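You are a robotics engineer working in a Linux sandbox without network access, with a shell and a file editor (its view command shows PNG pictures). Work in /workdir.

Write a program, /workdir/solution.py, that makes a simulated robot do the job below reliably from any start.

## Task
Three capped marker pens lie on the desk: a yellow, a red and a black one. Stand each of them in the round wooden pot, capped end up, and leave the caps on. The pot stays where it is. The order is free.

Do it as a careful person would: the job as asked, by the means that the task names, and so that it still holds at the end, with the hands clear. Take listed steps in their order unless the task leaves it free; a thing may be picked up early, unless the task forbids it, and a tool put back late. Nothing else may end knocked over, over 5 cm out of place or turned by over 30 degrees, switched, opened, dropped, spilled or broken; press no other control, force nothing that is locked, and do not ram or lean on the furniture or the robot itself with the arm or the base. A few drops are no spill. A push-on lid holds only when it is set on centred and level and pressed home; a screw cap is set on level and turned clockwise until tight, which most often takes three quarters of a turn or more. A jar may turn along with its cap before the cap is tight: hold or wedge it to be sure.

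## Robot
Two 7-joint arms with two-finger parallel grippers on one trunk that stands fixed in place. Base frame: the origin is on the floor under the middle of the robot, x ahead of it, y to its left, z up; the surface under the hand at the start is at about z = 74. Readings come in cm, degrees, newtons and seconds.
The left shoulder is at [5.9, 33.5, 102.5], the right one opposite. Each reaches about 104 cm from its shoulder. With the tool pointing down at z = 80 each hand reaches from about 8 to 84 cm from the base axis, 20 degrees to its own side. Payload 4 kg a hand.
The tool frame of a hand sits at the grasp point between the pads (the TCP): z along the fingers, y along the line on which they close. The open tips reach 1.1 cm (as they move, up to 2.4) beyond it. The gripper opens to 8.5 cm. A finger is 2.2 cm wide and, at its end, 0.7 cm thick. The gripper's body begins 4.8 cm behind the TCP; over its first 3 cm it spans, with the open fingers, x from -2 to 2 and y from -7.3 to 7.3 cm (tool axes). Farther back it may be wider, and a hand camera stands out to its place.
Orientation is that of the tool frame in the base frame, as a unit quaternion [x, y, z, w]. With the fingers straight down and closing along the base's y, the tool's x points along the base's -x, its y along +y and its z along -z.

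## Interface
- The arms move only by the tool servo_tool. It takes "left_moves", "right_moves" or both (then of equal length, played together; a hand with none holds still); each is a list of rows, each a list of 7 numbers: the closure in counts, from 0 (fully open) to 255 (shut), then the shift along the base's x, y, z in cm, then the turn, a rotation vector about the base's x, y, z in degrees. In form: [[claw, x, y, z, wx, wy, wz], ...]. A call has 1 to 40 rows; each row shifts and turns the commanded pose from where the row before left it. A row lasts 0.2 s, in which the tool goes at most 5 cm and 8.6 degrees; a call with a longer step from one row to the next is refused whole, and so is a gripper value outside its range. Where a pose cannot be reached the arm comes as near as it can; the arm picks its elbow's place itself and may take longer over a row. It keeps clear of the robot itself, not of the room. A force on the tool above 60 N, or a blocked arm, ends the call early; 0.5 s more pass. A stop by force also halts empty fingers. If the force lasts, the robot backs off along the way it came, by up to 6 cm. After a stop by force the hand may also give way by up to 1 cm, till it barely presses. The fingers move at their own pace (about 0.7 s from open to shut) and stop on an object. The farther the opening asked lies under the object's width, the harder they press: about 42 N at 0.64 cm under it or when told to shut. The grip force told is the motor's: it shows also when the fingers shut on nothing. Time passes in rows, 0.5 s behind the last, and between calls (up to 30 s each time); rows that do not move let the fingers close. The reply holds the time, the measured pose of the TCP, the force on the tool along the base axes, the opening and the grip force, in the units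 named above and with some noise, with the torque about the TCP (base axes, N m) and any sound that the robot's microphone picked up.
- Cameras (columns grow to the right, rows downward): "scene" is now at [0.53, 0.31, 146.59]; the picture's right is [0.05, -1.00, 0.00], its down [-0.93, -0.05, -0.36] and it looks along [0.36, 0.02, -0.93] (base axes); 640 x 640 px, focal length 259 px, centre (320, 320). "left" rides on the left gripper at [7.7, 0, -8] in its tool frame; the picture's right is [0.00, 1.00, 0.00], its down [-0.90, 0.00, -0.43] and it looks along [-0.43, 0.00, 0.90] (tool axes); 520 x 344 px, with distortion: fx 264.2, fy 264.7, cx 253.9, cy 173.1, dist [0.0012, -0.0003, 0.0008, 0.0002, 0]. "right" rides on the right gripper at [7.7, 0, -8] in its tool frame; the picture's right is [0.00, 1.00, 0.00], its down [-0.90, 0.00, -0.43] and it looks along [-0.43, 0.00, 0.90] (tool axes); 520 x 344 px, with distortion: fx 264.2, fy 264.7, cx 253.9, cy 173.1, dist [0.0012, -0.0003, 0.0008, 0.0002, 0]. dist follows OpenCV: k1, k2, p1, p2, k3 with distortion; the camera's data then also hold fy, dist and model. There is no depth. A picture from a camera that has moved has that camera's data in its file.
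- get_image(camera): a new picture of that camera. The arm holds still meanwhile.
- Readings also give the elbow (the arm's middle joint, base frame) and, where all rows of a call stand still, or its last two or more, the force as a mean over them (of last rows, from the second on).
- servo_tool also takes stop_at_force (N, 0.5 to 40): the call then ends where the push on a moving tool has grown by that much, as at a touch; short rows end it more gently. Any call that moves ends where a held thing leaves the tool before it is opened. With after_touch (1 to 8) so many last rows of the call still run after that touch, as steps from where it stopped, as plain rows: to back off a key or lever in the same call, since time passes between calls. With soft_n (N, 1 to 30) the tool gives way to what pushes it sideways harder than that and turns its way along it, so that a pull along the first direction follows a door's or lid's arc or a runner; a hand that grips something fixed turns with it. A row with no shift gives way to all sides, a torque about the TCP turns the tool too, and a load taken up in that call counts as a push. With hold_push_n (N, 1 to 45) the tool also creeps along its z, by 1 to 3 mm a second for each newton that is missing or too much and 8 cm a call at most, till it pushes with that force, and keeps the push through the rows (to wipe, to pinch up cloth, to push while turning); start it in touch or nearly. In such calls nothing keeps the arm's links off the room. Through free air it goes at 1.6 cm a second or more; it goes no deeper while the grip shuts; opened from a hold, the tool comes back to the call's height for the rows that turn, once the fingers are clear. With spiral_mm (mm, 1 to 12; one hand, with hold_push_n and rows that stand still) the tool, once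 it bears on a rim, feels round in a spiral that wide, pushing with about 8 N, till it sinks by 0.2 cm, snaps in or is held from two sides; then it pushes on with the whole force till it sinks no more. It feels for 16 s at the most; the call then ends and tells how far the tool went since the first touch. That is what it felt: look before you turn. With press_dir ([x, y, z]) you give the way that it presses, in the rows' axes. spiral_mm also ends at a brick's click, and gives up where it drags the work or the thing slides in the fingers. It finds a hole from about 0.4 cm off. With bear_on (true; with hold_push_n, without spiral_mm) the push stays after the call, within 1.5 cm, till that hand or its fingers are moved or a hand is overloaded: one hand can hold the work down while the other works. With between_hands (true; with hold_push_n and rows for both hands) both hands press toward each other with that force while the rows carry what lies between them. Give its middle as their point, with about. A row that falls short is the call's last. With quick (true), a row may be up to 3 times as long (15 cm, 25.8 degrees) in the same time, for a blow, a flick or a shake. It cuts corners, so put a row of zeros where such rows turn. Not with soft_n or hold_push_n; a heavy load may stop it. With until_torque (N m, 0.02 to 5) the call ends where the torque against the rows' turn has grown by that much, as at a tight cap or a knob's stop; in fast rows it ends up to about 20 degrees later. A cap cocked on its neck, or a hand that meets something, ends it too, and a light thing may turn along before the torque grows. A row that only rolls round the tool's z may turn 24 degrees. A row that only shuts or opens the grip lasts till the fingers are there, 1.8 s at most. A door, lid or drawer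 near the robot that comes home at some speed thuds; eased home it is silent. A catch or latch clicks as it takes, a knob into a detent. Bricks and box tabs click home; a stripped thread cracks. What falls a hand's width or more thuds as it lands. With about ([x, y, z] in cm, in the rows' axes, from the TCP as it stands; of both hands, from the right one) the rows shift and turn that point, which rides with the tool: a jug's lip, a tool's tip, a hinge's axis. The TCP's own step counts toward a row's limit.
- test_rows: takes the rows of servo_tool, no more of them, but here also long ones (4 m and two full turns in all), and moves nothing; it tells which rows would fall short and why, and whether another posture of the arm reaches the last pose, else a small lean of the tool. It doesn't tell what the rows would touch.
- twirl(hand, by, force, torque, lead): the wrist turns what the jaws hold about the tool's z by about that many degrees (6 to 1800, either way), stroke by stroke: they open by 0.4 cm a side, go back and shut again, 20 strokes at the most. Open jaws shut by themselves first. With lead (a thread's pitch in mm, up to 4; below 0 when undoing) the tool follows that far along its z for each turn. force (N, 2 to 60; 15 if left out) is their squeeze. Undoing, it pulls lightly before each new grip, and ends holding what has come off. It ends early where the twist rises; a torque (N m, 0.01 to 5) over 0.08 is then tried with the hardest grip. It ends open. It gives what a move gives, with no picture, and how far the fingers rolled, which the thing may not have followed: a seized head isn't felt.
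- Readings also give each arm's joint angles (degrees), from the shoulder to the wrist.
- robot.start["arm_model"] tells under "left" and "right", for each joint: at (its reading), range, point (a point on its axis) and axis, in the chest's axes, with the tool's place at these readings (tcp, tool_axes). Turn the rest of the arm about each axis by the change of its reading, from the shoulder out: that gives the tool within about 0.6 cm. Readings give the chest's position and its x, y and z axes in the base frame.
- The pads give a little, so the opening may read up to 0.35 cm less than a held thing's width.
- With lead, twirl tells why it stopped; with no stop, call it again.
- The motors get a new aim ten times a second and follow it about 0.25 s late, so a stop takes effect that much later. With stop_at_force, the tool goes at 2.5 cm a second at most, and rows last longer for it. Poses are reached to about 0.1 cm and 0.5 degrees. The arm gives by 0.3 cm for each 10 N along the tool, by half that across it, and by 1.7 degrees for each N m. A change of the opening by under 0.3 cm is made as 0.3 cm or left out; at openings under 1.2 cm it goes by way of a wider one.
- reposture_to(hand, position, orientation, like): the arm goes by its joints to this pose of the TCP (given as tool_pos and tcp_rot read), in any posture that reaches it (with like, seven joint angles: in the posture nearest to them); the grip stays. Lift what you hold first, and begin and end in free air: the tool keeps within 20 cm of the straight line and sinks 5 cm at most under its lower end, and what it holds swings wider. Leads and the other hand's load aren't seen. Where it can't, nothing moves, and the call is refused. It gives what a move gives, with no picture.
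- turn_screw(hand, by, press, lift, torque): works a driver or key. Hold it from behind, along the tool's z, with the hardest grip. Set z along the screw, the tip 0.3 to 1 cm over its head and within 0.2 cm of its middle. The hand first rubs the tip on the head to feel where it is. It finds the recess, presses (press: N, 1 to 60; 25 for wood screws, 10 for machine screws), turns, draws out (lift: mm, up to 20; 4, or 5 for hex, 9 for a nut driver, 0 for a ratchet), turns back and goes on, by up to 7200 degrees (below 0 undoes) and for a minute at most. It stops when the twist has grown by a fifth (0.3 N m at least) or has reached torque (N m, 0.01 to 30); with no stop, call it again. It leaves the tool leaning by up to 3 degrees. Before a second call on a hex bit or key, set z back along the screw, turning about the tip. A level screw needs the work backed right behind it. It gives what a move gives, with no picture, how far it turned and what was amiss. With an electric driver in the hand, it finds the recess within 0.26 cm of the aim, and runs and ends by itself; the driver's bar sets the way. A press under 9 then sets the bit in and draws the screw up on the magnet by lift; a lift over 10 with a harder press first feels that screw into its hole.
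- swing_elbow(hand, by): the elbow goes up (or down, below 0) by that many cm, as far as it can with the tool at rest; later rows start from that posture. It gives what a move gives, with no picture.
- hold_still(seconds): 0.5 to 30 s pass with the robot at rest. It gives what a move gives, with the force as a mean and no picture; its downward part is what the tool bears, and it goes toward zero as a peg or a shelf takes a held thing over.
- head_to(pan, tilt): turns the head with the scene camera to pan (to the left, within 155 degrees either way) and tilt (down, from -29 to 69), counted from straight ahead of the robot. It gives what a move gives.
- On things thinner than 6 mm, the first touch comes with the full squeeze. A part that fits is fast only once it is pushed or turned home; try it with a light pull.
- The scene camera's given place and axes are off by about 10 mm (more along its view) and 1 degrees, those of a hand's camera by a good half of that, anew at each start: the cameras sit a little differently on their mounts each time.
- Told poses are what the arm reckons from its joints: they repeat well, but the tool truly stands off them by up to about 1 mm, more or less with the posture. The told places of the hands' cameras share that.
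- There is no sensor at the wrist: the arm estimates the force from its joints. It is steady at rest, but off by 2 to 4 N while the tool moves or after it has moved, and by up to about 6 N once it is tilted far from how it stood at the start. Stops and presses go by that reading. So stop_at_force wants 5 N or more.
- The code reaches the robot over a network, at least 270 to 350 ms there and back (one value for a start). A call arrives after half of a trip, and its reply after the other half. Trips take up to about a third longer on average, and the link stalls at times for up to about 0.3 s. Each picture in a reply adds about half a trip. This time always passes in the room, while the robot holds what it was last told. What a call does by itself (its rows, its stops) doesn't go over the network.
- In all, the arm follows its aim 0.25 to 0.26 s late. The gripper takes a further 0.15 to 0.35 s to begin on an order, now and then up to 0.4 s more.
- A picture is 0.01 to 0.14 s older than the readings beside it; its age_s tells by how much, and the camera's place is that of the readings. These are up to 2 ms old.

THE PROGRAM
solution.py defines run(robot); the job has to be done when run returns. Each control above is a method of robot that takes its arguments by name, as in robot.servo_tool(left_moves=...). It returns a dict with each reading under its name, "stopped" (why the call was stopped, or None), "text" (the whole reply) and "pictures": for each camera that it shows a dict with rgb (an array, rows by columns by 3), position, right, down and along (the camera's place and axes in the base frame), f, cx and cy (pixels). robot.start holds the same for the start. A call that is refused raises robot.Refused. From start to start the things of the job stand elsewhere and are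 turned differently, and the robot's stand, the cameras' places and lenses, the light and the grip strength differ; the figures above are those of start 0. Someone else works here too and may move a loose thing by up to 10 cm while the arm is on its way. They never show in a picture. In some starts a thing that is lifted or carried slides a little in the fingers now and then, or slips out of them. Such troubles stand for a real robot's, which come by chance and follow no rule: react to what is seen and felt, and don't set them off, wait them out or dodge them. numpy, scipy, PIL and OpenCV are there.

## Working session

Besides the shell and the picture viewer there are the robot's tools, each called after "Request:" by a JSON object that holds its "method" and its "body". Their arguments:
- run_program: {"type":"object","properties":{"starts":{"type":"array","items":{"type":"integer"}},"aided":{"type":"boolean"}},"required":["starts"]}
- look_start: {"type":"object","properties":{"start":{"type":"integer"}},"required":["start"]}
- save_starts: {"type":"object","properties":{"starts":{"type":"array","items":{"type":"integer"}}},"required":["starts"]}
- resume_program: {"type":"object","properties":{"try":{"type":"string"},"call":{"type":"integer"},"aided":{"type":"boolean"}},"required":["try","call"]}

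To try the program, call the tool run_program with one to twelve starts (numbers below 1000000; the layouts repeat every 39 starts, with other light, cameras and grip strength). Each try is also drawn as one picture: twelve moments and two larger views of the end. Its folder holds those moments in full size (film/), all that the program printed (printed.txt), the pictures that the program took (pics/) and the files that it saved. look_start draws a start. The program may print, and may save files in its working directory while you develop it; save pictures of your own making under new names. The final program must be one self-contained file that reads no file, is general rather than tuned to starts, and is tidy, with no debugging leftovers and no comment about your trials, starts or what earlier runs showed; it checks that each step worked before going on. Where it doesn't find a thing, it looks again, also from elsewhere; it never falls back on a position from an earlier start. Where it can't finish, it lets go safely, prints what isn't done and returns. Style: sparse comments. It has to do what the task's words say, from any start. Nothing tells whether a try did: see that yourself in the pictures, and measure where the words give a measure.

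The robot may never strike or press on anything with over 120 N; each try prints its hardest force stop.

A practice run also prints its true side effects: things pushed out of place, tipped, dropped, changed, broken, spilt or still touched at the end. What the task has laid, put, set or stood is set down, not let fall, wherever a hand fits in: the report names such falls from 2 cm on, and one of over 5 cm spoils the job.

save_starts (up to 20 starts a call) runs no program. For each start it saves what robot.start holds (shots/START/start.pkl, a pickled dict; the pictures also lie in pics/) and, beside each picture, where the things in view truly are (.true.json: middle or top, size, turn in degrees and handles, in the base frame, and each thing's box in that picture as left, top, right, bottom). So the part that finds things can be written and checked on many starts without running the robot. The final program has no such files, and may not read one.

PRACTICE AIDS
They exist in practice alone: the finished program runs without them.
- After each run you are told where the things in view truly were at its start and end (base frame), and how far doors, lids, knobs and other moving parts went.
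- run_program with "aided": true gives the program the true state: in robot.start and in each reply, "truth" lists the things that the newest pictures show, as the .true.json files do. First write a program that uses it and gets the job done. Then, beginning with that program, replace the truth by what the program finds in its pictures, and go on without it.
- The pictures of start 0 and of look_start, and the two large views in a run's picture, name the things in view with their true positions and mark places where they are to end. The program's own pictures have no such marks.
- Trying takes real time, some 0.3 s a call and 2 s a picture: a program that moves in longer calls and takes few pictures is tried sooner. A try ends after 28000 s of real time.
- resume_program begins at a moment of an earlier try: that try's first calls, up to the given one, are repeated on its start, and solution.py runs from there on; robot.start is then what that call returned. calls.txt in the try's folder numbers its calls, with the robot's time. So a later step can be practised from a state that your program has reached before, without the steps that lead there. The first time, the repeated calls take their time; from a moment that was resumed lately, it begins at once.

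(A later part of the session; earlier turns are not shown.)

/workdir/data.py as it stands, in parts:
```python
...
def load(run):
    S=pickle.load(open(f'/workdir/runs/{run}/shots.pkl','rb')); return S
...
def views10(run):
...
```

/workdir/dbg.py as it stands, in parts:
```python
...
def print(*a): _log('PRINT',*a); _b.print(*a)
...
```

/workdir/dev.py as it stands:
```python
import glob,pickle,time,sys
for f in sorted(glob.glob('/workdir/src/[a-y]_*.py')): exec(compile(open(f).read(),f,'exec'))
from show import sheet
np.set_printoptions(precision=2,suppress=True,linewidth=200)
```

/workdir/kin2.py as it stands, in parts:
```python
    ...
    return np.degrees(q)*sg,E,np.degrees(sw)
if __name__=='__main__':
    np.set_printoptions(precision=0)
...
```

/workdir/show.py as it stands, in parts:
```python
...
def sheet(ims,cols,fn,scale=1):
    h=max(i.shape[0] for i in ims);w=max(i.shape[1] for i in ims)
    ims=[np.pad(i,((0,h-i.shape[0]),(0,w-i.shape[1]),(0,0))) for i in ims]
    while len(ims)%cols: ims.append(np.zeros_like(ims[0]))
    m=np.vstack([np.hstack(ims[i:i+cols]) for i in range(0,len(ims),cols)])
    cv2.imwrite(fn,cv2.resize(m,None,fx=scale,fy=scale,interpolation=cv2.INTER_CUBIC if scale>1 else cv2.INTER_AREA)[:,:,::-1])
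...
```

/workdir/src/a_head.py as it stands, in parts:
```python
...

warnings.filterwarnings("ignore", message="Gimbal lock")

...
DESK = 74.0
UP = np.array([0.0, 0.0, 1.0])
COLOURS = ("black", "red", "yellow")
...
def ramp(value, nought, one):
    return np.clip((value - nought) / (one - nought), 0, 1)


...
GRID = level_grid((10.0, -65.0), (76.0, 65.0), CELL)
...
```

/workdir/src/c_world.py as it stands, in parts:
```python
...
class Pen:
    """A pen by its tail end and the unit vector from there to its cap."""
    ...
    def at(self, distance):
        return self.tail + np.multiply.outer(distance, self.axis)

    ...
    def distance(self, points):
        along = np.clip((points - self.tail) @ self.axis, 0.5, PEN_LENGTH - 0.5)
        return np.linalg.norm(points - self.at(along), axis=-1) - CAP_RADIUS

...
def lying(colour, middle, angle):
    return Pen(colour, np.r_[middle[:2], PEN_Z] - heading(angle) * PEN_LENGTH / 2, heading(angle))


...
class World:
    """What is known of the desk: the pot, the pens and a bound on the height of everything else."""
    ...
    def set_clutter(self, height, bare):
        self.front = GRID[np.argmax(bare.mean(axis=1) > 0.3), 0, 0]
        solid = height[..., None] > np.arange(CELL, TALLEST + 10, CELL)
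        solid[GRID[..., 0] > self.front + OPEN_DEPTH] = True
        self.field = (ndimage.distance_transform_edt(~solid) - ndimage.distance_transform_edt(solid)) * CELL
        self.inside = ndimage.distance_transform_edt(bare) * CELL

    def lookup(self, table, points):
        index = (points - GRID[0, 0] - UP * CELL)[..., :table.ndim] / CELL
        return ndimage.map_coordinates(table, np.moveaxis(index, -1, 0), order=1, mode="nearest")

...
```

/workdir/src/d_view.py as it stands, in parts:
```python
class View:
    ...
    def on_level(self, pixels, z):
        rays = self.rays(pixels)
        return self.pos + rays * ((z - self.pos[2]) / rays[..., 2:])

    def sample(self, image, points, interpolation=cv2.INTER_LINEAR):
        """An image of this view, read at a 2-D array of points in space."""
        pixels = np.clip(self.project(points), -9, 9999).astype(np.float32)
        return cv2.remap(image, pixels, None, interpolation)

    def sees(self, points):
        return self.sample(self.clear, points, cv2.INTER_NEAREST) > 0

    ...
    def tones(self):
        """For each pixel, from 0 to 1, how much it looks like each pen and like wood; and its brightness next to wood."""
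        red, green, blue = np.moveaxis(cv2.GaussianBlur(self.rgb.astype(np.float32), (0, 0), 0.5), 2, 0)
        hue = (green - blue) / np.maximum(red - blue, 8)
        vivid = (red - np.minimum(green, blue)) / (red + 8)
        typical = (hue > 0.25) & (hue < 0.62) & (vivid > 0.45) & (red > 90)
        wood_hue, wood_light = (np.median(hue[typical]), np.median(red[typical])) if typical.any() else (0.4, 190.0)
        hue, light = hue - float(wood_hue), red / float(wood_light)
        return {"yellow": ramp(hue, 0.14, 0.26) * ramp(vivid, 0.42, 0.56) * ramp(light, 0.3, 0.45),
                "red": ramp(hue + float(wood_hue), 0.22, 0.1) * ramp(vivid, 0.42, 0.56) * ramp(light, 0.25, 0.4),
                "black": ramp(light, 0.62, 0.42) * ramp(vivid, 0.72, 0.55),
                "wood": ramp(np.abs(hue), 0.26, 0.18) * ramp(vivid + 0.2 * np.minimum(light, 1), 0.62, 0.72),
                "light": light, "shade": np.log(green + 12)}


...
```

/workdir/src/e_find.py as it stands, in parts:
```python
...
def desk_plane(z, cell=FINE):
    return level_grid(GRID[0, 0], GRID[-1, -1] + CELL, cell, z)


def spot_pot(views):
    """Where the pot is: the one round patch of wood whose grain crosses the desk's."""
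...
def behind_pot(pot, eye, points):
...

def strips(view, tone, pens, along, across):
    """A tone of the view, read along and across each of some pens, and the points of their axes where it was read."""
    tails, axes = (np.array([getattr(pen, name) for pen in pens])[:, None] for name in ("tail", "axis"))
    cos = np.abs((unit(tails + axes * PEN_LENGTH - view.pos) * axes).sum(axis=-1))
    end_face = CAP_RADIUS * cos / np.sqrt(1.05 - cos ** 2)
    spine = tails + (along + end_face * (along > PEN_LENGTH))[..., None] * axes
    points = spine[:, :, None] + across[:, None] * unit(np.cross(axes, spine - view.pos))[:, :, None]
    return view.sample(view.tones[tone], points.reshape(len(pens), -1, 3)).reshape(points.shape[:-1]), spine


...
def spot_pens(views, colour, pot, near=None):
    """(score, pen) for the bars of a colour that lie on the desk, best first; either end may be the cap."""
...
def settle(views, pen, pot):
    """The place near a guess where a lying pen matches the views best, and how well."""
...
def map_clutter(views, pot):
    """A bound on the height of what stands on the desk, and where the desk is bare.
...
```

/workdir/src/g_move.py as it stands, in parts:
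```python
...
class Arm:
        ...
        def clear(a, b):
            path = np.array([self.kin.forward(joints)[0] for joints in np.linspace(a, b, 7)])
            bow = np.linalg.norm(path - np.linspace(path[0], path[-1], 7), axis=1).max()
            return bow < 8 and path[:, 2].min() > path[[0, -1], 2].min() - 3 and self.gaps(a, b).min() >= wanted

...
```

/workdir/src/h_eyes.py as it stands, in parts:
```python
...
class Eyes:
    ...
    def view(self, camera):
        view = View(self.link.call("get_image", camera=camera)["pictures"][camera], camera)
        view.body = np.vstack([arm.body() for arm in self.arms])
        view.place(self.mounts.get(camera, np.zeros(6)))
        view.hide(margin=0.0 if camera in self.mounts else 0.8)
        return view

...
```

Request:
{"method": "run_program", "body": {"starts": [171,202,158,168], "aided": true}}

```text
start 171: the program ran to its end; ended at 247 s after 93 calls; force stops 0; side effects: none; picture: runs/013_start171/film.png
truly, at the start (base frame, cm): marker pen middle [45.0, 15.9, 74.7], turned 0.0 degrees; marker pen middle [45.8, -15.5, 74.7], turned -1.0 degrees; marker pen middle [35.9, -20.6, 74.7], turned 0.0 degrees; marker cap middle [45.7, -21.4, 74.8], turned -1.0 degrees; computer mouse middle [52.4, -34.1, 76.5], turned -150.0 degrees; mouse mat middle [48.4, -32.6, 74.1], turned -4.0 degrees; marker cap middle [45.0, 10.0, 74.8], turned 0.0 degrees; burl pen pot middle [53.0, 5.0, 79.1], turned 0.0 degrees; marker cap middle [35.9, -26.5, 74.8], turned 0.0 degrees; tablet computer middle [65.7, 12.7, 84.1], turned -89.0 degrees; near screen middle [81.7, -23.5, 113.6], turned -103.0 degrees; toy elephant middle [80.4, -18.4, 84.7], turned -70.0 degrees; audio interface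 monitor knob middle [76.1, -21.0, 78.2], turned to 135.0 degrees (shut 0.0, open 270.0); audio interface phantom switch middle [75.6, -13.5, 78.0], turned to -0.0 degrees (shut 0.0, open 50.0); interface lead middle [70.8, -10.3, 74.5]; audio interface gain knob middle [76.1, -9.0, 78.2], turned to 0.0 degrees (shut 0.0, open 270.0)
truly, at the end (base frame, cm): marker pen middle [45.0, 15.9, 74.7], turned 0.0 degrees; marker pen middle [45.8, -15.5, 74.7], turned -1.0 degrees; marker pen middle [44.3, -30.2, 75.0], turned 29.0 degrees; headphones middle [49.1, 51.5, 78.6], turned -160.0 degrees; marker cap middle [47.2, -35.3, 75.1], turned 29.0 degrees; computer mouse middle [52.4, -34.0, 76.5], turned -150.0 degrees; mouse mat middle [48.4, -32.6, 74.1], turned -4.0 degrees; marker cap middle [45.7, -21.4, 74.8], turned -1.0 degrees; little desk lamp middle [69.8, 61.0, 101.7], turned 0.0 degrees; mug middle [67.8, 43.2, 80.8], turned -55.0 degrees; far screen middle [81.2, 31.7, 113.6], turned -74.0 degrees
truly, parts that move: audio interface monitor knob turns from 0 (shut) to 270 (open) degrees: 135 at the start, 135 to 135 on the way, 135 at the end; audio interface phantom switch turns from 0 (shut) to 50 (open) degrees: -0 at the start, -0 to -0 on the way, -0 at the end; audio interface gain knob turns from 0 (shut) to 270 (open) degrees: 0 at the start, 0 to 0 on the way, 0 at the end

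start 202: the program ran to its end; ended at 230 s after 107 calls; force stops 0; side effects: none; picture: runs/013_start202/film.png
truly, at the start (base frame, cm): marker pen middle [40.0, 15.9, 74.7], turned 0.0 degrees; pen pot top [45.1, -0.7, 75.2], turned 1.0 degrees; marker pen middle [40.8, -15.5, 74.7], turned -1.0 degrees; marker pen middle [30.9, -20.6, 74.7], turned 0.0 degrees; tablet power button middle [64.2, 23.7, 94.1], slid to -0.0 (shut 0.0, open 0.1); computer mouse middle [47.4, -34.1, 76.5], turned -150.0 degrees; marker cap middle [40.7, -21.4, 74.8], turned -1.0 degrees; mouse mat middle [43.4, -32.6, 74.1], turned -4.0 degrees; tablet computer middle [60.7, 12.7, 84.1], turned -89.0 degrees; marker cap middle [40.0, 10.0, 74.8], turned 0.0 degrees; marker cap middle [30.9, -26.5, 74.8], turned 0.0 degrees; burl pen pot middle [45.1, -0.7, 79.1], turned 1.0 degrees; near screen middle [76.7, -23.5, 113.6], turned -103.0 degrees; toy elephant middle [75.4, -18.4, 84.7], turned -70.0 degrees; audio interface monitor knob middle [71.1, -21.0, 78.2], turned to 135.0 degrees (shut 0.0, open 270.0); audio interface phantom switch middle [70.6, -13.5, 78.0], turned to -0.0 degrees (shut 0.0, open 50.0)
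truly, at the end (base frame, cm): marker pen middle [40.0, 15.9, 74.7], turned 0.0 degrees; pen pot top [45.1, -0.7, 75.2], turned 1.0 degrees; marker pen middle [40.8, -15.5, 74.7], turned -1.0 degrees; marker pen middle [38.7, -30.7, 75.0], turned 29.0 degrees; headphones middle [44.1, 51.5, 78.6], turned -160.0 degrees; marker cap middle [41.6, -35.8, 75.1], turned 29.0 degrees; tablet power button middle [64.2, 23.7, 94.1], slid to -0.0 (shut 0.0, open 0.1); computer mouse middle [47.4, -34.2, 76.5], turned -149.0 degrees; mouse mat middle [43.4, -32.6, 74.1], turned -4.0 degrees; little desk lamp middle [64.8, 61.0, 101.7], turned 0.0 degrees; mug middle [62.8, 43.2, 80.8], turned -55.0 degrees; marker cap middle [40.7, -21.4, 74.8], turned -1.0 degrees; far screen middle [76.2, 31.7, 113.6], turned -74.0 degrees; near screen middle [76.7, -23.5, 113.6], turned -103.0 degrees; three-way outlet splitter middle [65.2, -51.9, 75.4], turned 8.0 degrees
truly, parts that move: tablet power button slides from 0 (shut) to 1 (open) mm: -0 at the start, -0 to -0 on the way, -0 at the end; audio interface monitor knob turns from 0 (shut) to 270 (open) degrees: 135 at the start, 135 to 135 on the way, 135 at the end; audio interface phantom switch turns from 0 (shut) to 50 (open) degrees: -0 at the start, -0 to -0 on the way, -0 at the end; audio interface gain knob turns from 0 (shut) to 270 (open) degrees: 0 at the start, 0 to 0 on the way, 0 at the end

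start 158: the program crashed; ended at 215 s after 75 calls; force stops 0; side effects: desk marker is still touched; picture: runs/013_start158/film.png
truly, at the start (base frame, cm): marker pen middle [45.0, 10.9, 74.7], turned 0.0 degrees; marker pen middle [45.8, -20.5, 74.7], turned -1.0 degrees; marker pen middle [35.9, -25.6, 74.7], turned 0.0 degrees; computer mouse middle [52.4, -39.1, 76.5], turned -150.0 degrees; marker cap middle [45.0, 5.0, 74.8], turned 0.0 degrees; mouse mat middle [48.4, -37.6, 74.1], turned -4.0 degrees; tablet computer middle [65.7, 7.7, 84.1], turned -89.0 degrees; marker cap middle [45.7, -26.4, 74.8], turned -1.0 degrees; burl pen pot middle [56.0, -18.6, 79.1], turned 174.0 degrees; marker cap middle [35.9, -31.5, 74.8], turned 0.0 degrees; audio interface monitor knob middle [76.1, -26.0, 78.2], turned to 135.0 degrees (shut 0.0, open 270.0); toy elephant middle [80.4, -23.4, 84.7], turned -70.0 degrees; near screen middle [81.7, -28.5, 113.6], turned -103.0 degrees; three-way outlet splitter middle [70.2, -56.9, 75.4], turned 8.0 degrees; interface lead middle [70.8, -15.3, 74.5]; audio interface gain knob middle [76.1, -14.0, 78.2], turned to 0.0 degrees (shut 0.0, open 270.0)
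truly, at the end (base frame, cm): marker pen middle [45.0, 10.9, 74.7], turned 0.0 degrees; marker pen middle [45.8, -20.5, 74.7], turned -1.0 degrees; marker pen middle [40.9, -36.0, 79.8], turned 5.0 degrees; marker cap middle [41.4, -41.9, 79.8], turned 5.0 degrees; mouse mat middle [48.4, -37.6, 74.1], turned -4.0 degrees; computer mouse middle [52.4, -39.2, 76.5], turned -150.0 degrees; marker cap middle [45.7, -26.4, 74.8], turned -1.0 degrees; burl pen pot middle [56.0, -18.6, 79.1], turned 174.0 degrees; headphones middle [49.1, 46.5, 78.6], turned -160.0 degrees; audio interface monitor knob middle [76.1, -26.0, 78.2], turned to 135.0 degrees (shut 0.0, open 270.0); interface lead middle [70.8, -15.3, 74.5]; little desk lamp middle [69.8, 56.0, 101.7], turned 0.0 degrees; mug middle [67.8, 38.2, 80.8], turned -55.0 degrees; toy elephant middle [80.4, -23.4, 84.7], turned -70.0 degrees; audio interface gain knob middle [76.1, -14.0, 78.2], turned to 0.0 degrees (shut 0.0, open 270.0); marker cap middle [45.0, 5.0, 74.8], turned 0.0 degrees
truly, parts that move: audio interface monitor knob turns from 0 (shut) to 270 (open) degrees: 135 at the start, 135 to 135 on the way, 135 at the end; audio interface gain knob turns from 0 (shut) to 270 (open) degrees: 0 at the start, 0 to 0 on the way, 0 at the end; audio interface phantom switch turns from 0 (shut) to 50 (open) degrees: -0 at the start, -0 to -0 on the way, -0 at the end
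Traceback (most recent call last):
  File "solution.py", line 1403, in run
    arm.glide(p0+UP*5); arm.glide(pos+UP*5,rot); arm.glide(pos+UP*1.5,rot); arm.lower(pos+UP*0.1,rot,0.25,6); arm.fingers(APPROACH_GAP); arm.glide(pos+UP*5)
                                                 ~~~~~~~~~^^^^^^^^^^^^^^^^
  File "solution.py", line 900, in glide
    self.check_arrival(stopped, pos)
    ~~~~~~~~~~~~~~~~~~^^^^^^^^^^^^^^
  File "solution.py", line 882, in check_arrival
    raise Trouble(f"the {self.side} arm fell short: {stopped or 'out of reach'}")
<run_path>.Trouble: the right arm fell short: out of reach

start 168: the program crashed; ended at 139 s after 55 calls; force stops 0; side effects: none; picture: runs/013_start168/film.png
truly, at the start (base frame, cm): marker pen middle [35.0, 20.9, 74.7], turned 0.0 degrees; pen pot top [43.0, 10.0, 75.2], turned 0.0 degrees; marker pen middle [35.8, -10.5, 74.7], turned -1.0 degrees; marker pen middle [25.9, -15.6, 74.7], turned 0.0 degrees; tablet power button middle [59.2, 28.7, 94.1], slid to -0.0 (shut 0.0, open 0.1); near screen middle [71.7, -18.5, 113.6], turned -103.0 degrees; tablet computer middle [55.7, 17.7, 84.1], turned -89.0 degrees; toy elephant middle [70.4, -13.4, 84.7], turned -70.0 degrees; computer mouse middle [42.4, -29.1, 76.5], turned -150.0 degrees; far screen middle [71.2, 36.7, 113.6], turned -74.0 degrees; audio interface monitor knob middle [66.1, -16.0, 78.2], turned to 135.0 degrees (shut 0.0, open 270.0); mouse mat middle [38.4, -27.6, 74.1], turned -4.0 degrees; marker cap middle [35.7, -16.4, 74.8], turned -1.0 degrees; audio interface phantom switch middle [65.6, -8.5, 78.0], turned to -0.0 degrees (shut 0.0, open 50.0); burl pen pot middle [43.0, 10.0, 79.1], turned 0.0 degrees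; interface lead middle [60.8, -5.3, 74.5]
truly, at the end (base frame, cm): marker pen middle [35.0, 20.9, 74.7], turned 0.0 degrees; pen pot top [43.0, 10.0, 75.2], turned 0.0 degrees; marker pen middle [35.8, -10.5, 74.7], turned -1.0 degrees; marker pen middle [34.2, -20.7, 75.0], turned 12.0 degrees; marker cap middle [35.4, -26.4, 75.1], turned 12.0 degrees; marker cap middle [35.7, -16.4, 74.8], turned -1.0 degrees; mouse mat middle [38.4, -27.6, 74.1], turned -4.0 degrees; computer mouse middle [42.4, -29.1, 76.5], turned -150.0 degrees; tablet power button middle [59.2, 28.7, 94.1], slid to -0.0 (shut 0.0, open 0.1); interface lead middle [60.8, -5.3, 74.5]; headphones middle [39.1, 56.5, 78.6], turned -160.0 degrees; audio interface monitor knob middle [66.1, -16.0, 78.2], turned to 135.0 degrees (shut 0.0, open 270.0); burl pen pot middle [43.0, 10.0, 79.1], turned 0.0 degrees; far screen middle [71.2, 36.7, 113.6], turned -74.0 degrees; mug middle [57.8, 48.2, 80.8], turned -55.0 degrees; three-way outlet splitter middle [60.2, -46.9, 75.4], turned 8.0 degrees
truly, parts that move: tablet power button slides from 0 (shut) to 1 (open) mm: -0 at the start, -0 to -0 on the way, -0 at the end; audio interface monitor knob turns from 0 (shut) to 270 (open) degrees: 135 at the start, 135 to 135 on the way, 135 at the end; audio interface phantom switch turns from 0 (shut) to 50 (open) degrees: -0 at the start, -0 to -0 on the way, -0 at the end; audio interface gain knob turns from 0 (shut) to 270 (open) degrees: 0 at the start, 0 to 0 on the way, 0 at the end
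Traceback (most recent call last):
  File "solution.py", line 1403, in run
    arm.glide(p0+UP*5); arm.glide(pos+UP*5,rot); arm.glide(pos+UP*1.5,rot); arm.lower(pos+UP*0.1,rot,0.25,6); arm.fingers(APPROACH_GAP); arm.glide(pos+UP*5)
    ~~~~~~~~~^^^^^^^^^
  File "solution.py", line 900, in glide
    self.check_arrival(stopped, pos)
    ~~~~~~~~~~~~~~~~~~^^^^^^^^^^^^^^
  File "solution.py", line 882, in check_arrival
    raise Trouble(f"the {self.side} arm fell short: {stopped or 'out of reach'}")
<run_path>.Trouble: the right arm fell short: stopped in row 3 (right hand): the held thing left the tool; the commanded pose is now the measured one
```

```bash
cd /workdir && cat > t8.py <<'E'
exec(open('data.py').read())
ims=[]
for run in ('013_start171','013_start202','013_start158','013_start168'):
    S=load(run); V=views10(run)
    for p,v in zip(S,V):
        if p['tag']=='look':
            pen=Pen('black',*p['place']); a=np.arange(-3,17,0.06); c=np.arange(-3.6,3.6,0.06)
            pts=pen.at(a)[:,None]+c[None,:,None]*np.cross(UP,pen.axis)
            im=np.uint8(np.clip(v.sample(v.rgb,pts)*1.6,0,255)); cv2.putText(im,f'{run[9:]} {v.n}',(2,12),0,0.45,(0,255,0),1); ims.append(im)
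sheet(ims,9,'v/a.png',1.3)
E
python3 t8.py
```

```text
(no output)
```

View /workdir/v/a.png

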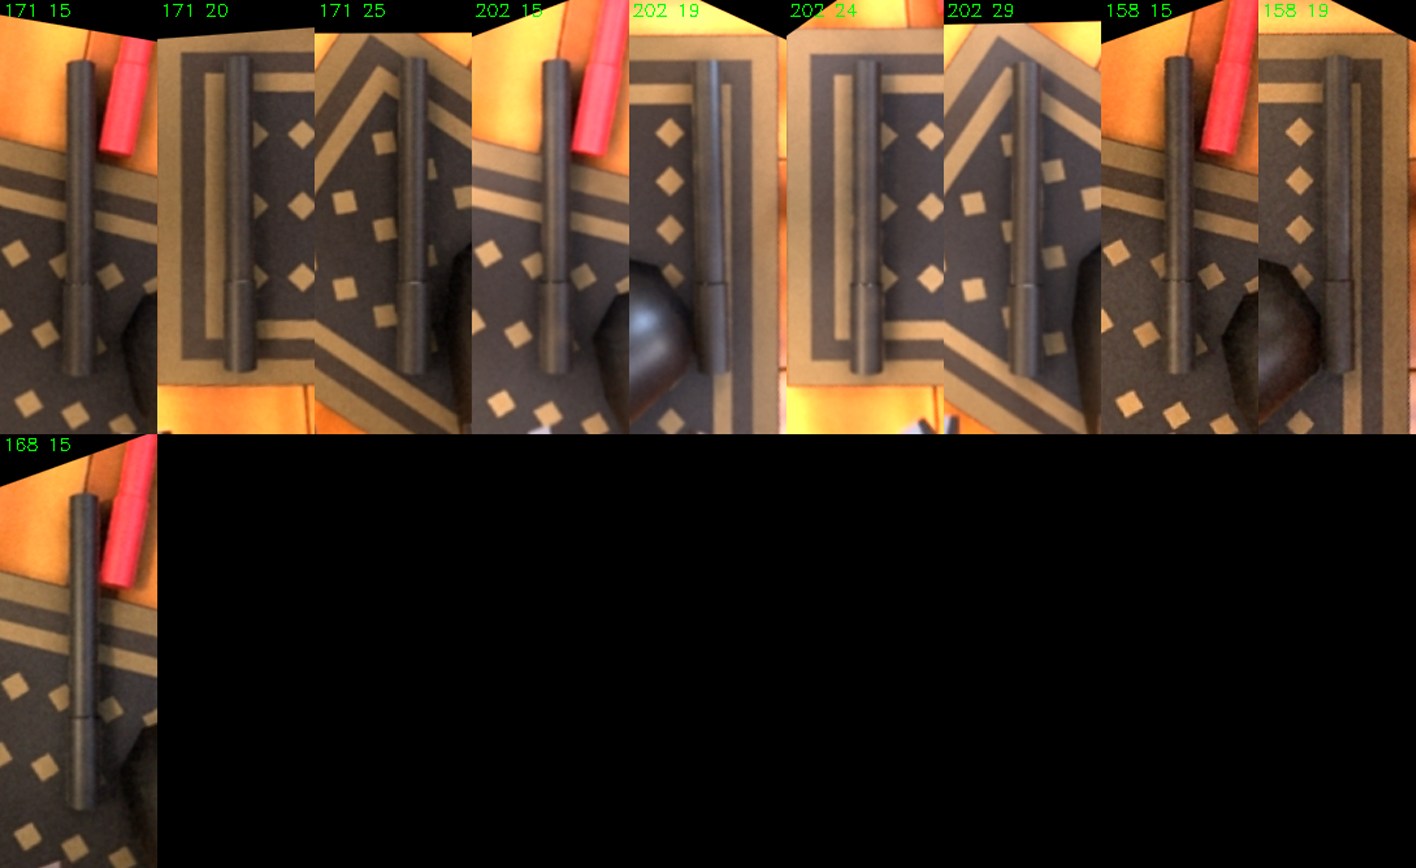

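```bash
cd /workdir && cat > t8.py <<'E'
exec(open('data.py').read())
import warnings; warnings.simplefilter('ignore')
C=0.125
def backdrop(views,pot):
    plane=desk_plane(DESK+0.25,C)
    L=np.array([np.where(v.sees(plane)&~behind_pot(pot,v.pos,plane),v.sample(v.tones['shade'],plane),np.nan) for v in views])
    for _ in range(2):
        ref=np.nanmedian(L,axis=0); L=L-np.nanmedian(L-ref,axis=(1,2))[:,None,None]
    return np.float32(np.nanmedian(L,axis=0))
def expected(v,ref):
    h,w=v.clear.shape; px=np.stack(np.meshgrid(np.arange(w),np.arange(h)),-1)
    idx=np.float32((v.on_level(px,DESK+0.25)-GRID[0,0])[...,1::-1]/C)
    return cv2.remap(np.nan_to_num(ref,nan=5.0),idx,None,cv2.INTER_LINEAR,borderValue=5.0)
ims=[]
for run in ('013_start171','013_start202','013_start158','013_start168'):
    S=load(run); V=views10(run); pot=spot_pot(V[8:9]); t=time.time(); ref=backdrop(V[:9],pot); print(time.time()-t)
    if run=='013_start171': cv2.imwrite('v/b.png',np.uint8(np.clip(np.exp(np.nan_to_num(ref))*1.5,0,255))[::-1,::-1])
    for p,v in zip(S,V):
        if p['tag']=='look':
            e=expected(v,ref); now=v.tones['shade']
            d=now-e; off=cv2.medianBlur(np.uint8(np.clip(d*100+128,0,255)),61)/100.-1.28
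            k=np.ones((5,5)); hi,lo=cv2.dilate(e,k)+off,cv2.erode(e,k)+off
            sm=cv2.GaussianBlur(now,(0,0),0.8)
            ch=np.float32(np.maximum(sm-hi,0)-np.maximum(lo-sm,0))
            pen=Pen('black',*p['place']); a=np.arange(-3,17,0.06); c=np.arange(-3.6,3.6,0.06)
            pts=pen.at(a)[:,None]+c[None,:,None]*np.cross(UP,pen.axis)
            im=np.uint8(np.clip(v.sample(ch,pts)*400+128,0,255)); im=np.dstack([im]*3); cv2.putText(im,f'{run[9:]} {v.n}',(2,12),0,0.45,(0,255,0),1); ims.append(im)
sheet(ims,10,'v/a.png',1.2)
E
python3 t8.py
```

```text
1.9363493919372559
1.9682271480560303
2.306997060775757
2.0614027976989746
```

View /workdir/v/a.png

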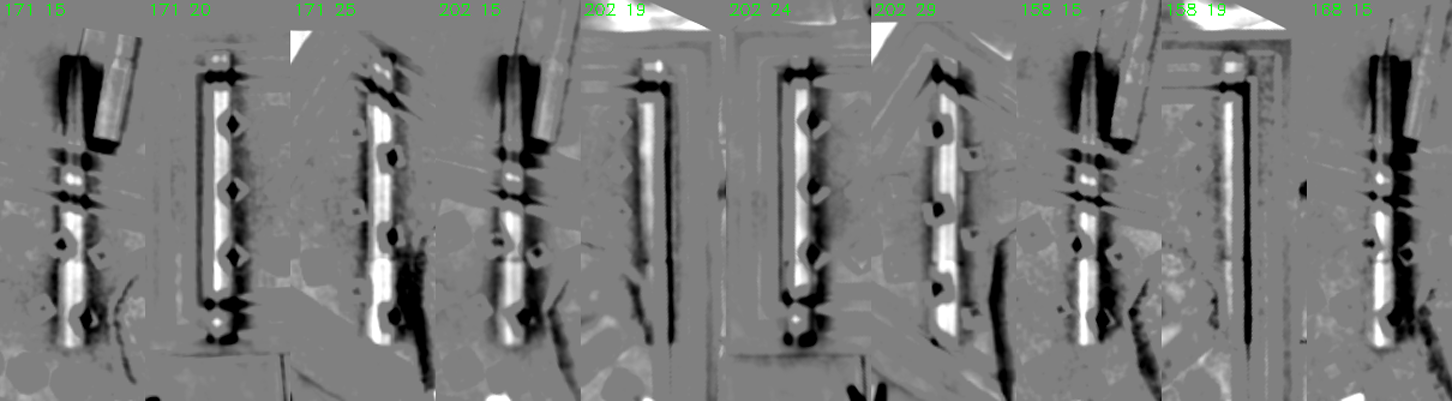

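View /workdir/v/b.png

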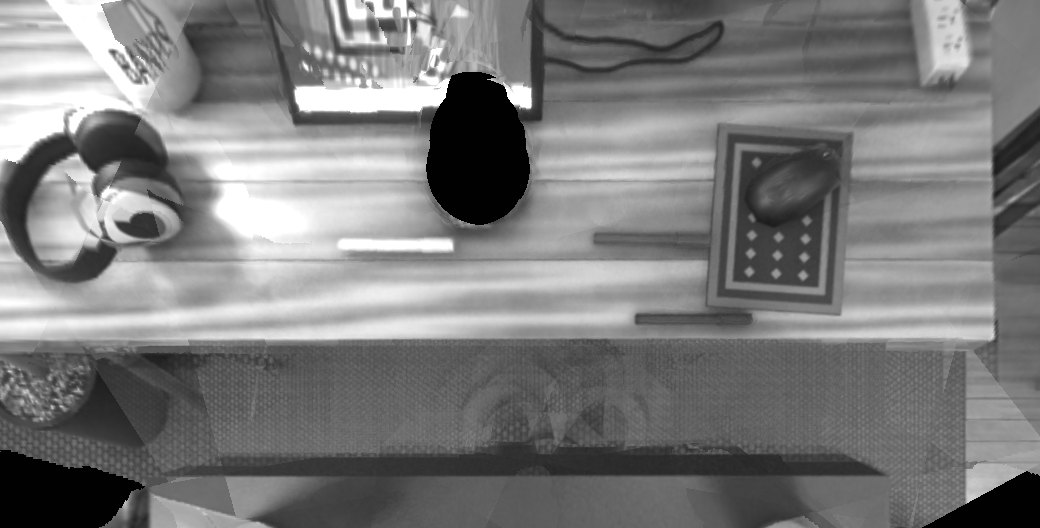

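```bash
cd /workdir && python3 - <<'E'
def sub(fn,a,b):
    s=open(fn).read(); assert s.count(a)==1,(fn,a,s.count(a)); open(fn,'w').write(s.replace(a,b))
sub('src/a_head.py','message="Gimbal lock")','message="Gimbal lock|All-NaN")')
sub('src/d_view.py','''                "black": ramp(light, 0.62, 0.42) * ramp(vivid, 0.72, 0.55),
''','''                "black": ramp(light, 0.62, 0.42) * ramp(vivid, 0.72, 0.55),
                "grey": ramp(light, 0.75, 0.6) * ramp(vivid, 0.46, 0.34),
''')
f='src/e_find.py'
sub(f,'''def strips(view''','''class Backdrop:
    """How the desk looks without the pens, so that the black one can be told from dark things under it."""
    cell = 0.125

    def __init__(self, views, world):
        plane = desk_plane(DESK + 0.25, self.cell)
        shades = np.array([np.where(view.sees(plane) & ~behind_pot(world.pot, view.pos, plane),
                                    view.sample(view.tones["shade"], plane), np.nan) for view in views])
        shades -= np.nanmedian(shades - np.nanmedian(shades, axis=0), axis=(1, 2), keepdims=True)
        self.shade = np.float32(np.nanmedian(shades, axis=0))
        for pen in world.lying.values():
            self.shade[pen.distance(plane) < 0.6] = np.nan
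        self.bare = np.float32(world.lookup(world.inside, plane) > 0.7)

    def applied(self, view):
        """The view, with only that left as black off the bare desk which was not there before."""
        rows, columns = view.clear.shape
        spots = view.on_level(np.stack(np.meshgrid(np.arange(columns), np.arange(rows)), axis=-1), DESK + 0.25)
        index = np.float32(np.clip((spots - GRID[0, 0])[..., 1::-1] / self.cell, -9, 9999))
        bare, known = (cv2.remap(np.float32(layer), index, None, cv2.INTER_LINEAR)
                       for layer in (self.bare, np.isfinite(self.shade)))
        before = cv2.remap(np.nan_to_num(self.shade, nan=6.0), index, None, cv2.INTER_LINEAR)
        now, known = cv2.GaussianBlur(view.tones["shade"], (0, 0), 0.8), (known > 0.99) & (view.clear > 0)
        gain = np.where(known, now - before, np.median((now - before)[known]) if known.any() else 0)
        now -= cv2.medianBlur(np.uint8(np.clip(gain * 100 + 128, 0, 255)), 61) / 100 - 1.28
        low, high = cv2.erode(before, np.ones((3, 3))), cv2.dilate(before, np.ones((3, 3)))
        changed = np.maximum(ramp(now - high, 0.03, 0.12), ramp(low - np.nanpercentile(self.shade, 20), 0.1, 0.3))
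        view.tones["black"] = np.float32(bare * view.tones["black"] + (1 - bare) * changed * view.tones["grey"])
        return view


def strips(view''')
E
cat > t8.py <<'E'
exec(open('data.py').read())
import re
def setup(run):
    S=load(run); V=views10(run); w=World(); w.pot=spot_pot(V[8:9]); w.set_clutter(*map_clutter(V[:9],w.pot))
    for c in COLOURS:
        w.lying[c]=settle(V[:9],spot_pens(V[8:9],c,w.pot)[0][1],w.pot)[0]
    return S,V,w,Backdrop(V[:9],w)
if __name__=='__main__':
  ims=[]
  for run in ('013_start171','013_start202','013_start158','013_start168'):
    S,V,w,B=setup(run); print(np.exp(np.nanpercentile(B.shade,20)))
    for p,v in zip(S,V):
        if p['tag']=='look':
            B.applied(v)
            pen=Pen('black',*p['place']); a=np.arange(-3,17,0.06); c=np.arange(-3.6,3.6,0.06)
            pts=pen.at(a)[:,None]+c[None,:,None]*np.cross(UP,pen.axis)
            for k,t in enumerate(('grey','black')):
                im=np.uint8(np.clip(v.sample(v.tones[t],pts)*255,0,255)); im=np.dstack([im]*3); cv2.putText(im,f'{run[9:]} {v.n}',(2,12),0,0.45,(0,255,0),1); ims.append(im)
  sheet(ims[::2]+ims[1::2],10,'v/a.png',1.2)
E
python3 t8.py
```

```text
57.989376
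69.026695
60.184563
51.99857
```

View /workdir/v/a.png

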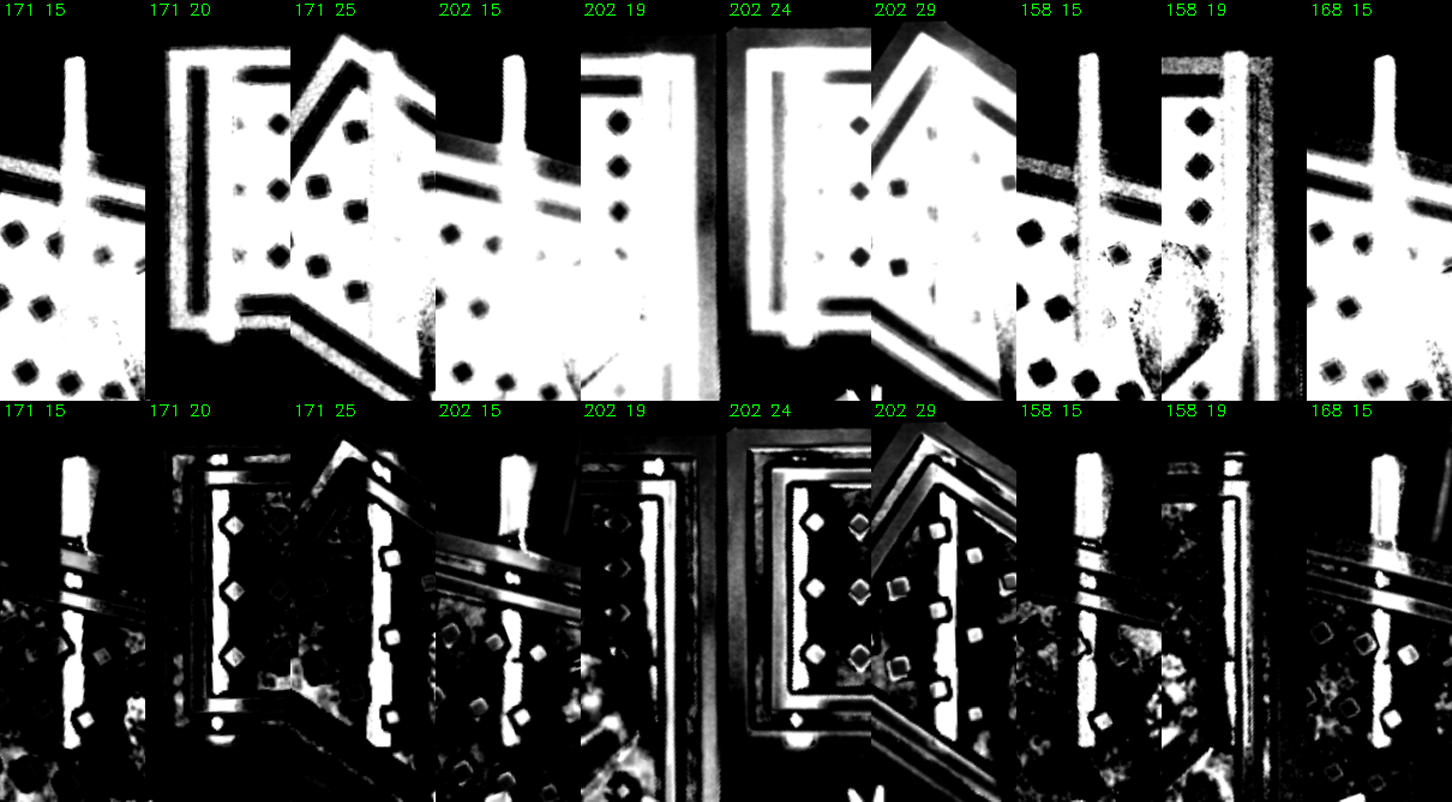

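```bash
cd /workdir && python3 - <<'E'
def sub(fn,a,b):
    s=open(fn).read(); assert s.count(a)==1,(fn,a,s.count(a)); open(fn,'w').write(s.replace(a,b))
sub('src/d_view.py','''                "grey": ramp(light, 0.75, 0.6) * ramp(vivid, 0.46, 0.34),
''','')
sub('src/d_view.py','''"shade": np.log(green + 12)}''','''"shade": np.log(green + 12), "warmth": np.log((red + 4) / (blue + 4))}''')
f='src/e_find.py'
s=open(f).read(); i=s.index('class Backdrop'); j=s.index('def strips')
s=s[:i]+'''class Backdrop:
    """How the desk looks without the pens, so that the black one can be told from dark things under it."""
    cell = 0.125

    def __init__(self, views, world):
        plane = desk_plane(DESK + 0.25, self.cell)
        seen = [view.sees(plane) & ~behind_pot(world.pot, view.pos, plane) for view in views]
        for pen in world.lying.values():
            seen &= pen.distance(plane) > 0.6
        self.layers = {"known": np.any(seen, axis=0), "bare": world.lookup(world.inside, plane) > 0.5}
        for tone in ("shade", "warmth"):
            stack = np.where(seen, [view.sample(view.tones[tone], plane) for view in views], np.nan)
            stack -= np.nanmedian(stack - np.nanmedian(stack, axis=0), axis=(1, 2), keepdims=True)
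            self.layers[tone] = np.nan_to_num(np.nanmedian(stack, axis=0))

    def applied(self, view):
        """The view, with only that left as black off the bare desk which has turned lighter or greyer."""
        rows, columns = view.clear.shape
        spots = view.on_level(np.stack(np.meshgrid(np.arange(columns), np.arange(rows)), axis=-1), DESK + 0.25)
        index = np.float32(np.clip((spots - GRID[0, 0])[..., 1::-1] / self.cell, -9, 9999))
        before = {name: cv2.remap(np.float32(layer), index, None, cv2.INTER_LINEAR) for name, layer in self.layers.items()}
        known, change = (before["known"] > 0.99) & (view.clear > 0), {}
        for tone in ("shade", "warmth"):
            rise = cv2.GaussianBlur(view.tones[tone] - before[tone], (0, 0), 1.0)
            rise = np.where(known, rise - np.median(rise[known]), 0)
            change[tone] = rise - (cv2.medianBlur(np.uint8(np.clip(rise * 100 + 128, 0, 255)), 61) / 100 - 1.28)
        new = np.float32(ramp(np.maximum(change["shade"], -0.7 * change["warmth"]), 0.06, 0.16))
        new = cv2.morphologyEx(new, cv2.MORPH_OPEN, np.ones((3, 3)))
        view.tones["black"] = view.tones["black"] * np.maximum(new, np.maximum(before["bare"], ~known))
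        view.change=change
        return view


'''+s[j:]
open(f,'w').write(s)
s=open('t8.py').read()
s=s.replace("; print(np.exp(np.nanpercentile(B.shade,20)))","").replace("for k,t in enumerate(('grey','black')):","for t in (np.float32(0.5-v.change['warmth']),v.tones['black']):").replace("v.tones[t]","t")
open('t8.py','w').write(s)
E
python3 t8.py
```

```text
(no output)
```

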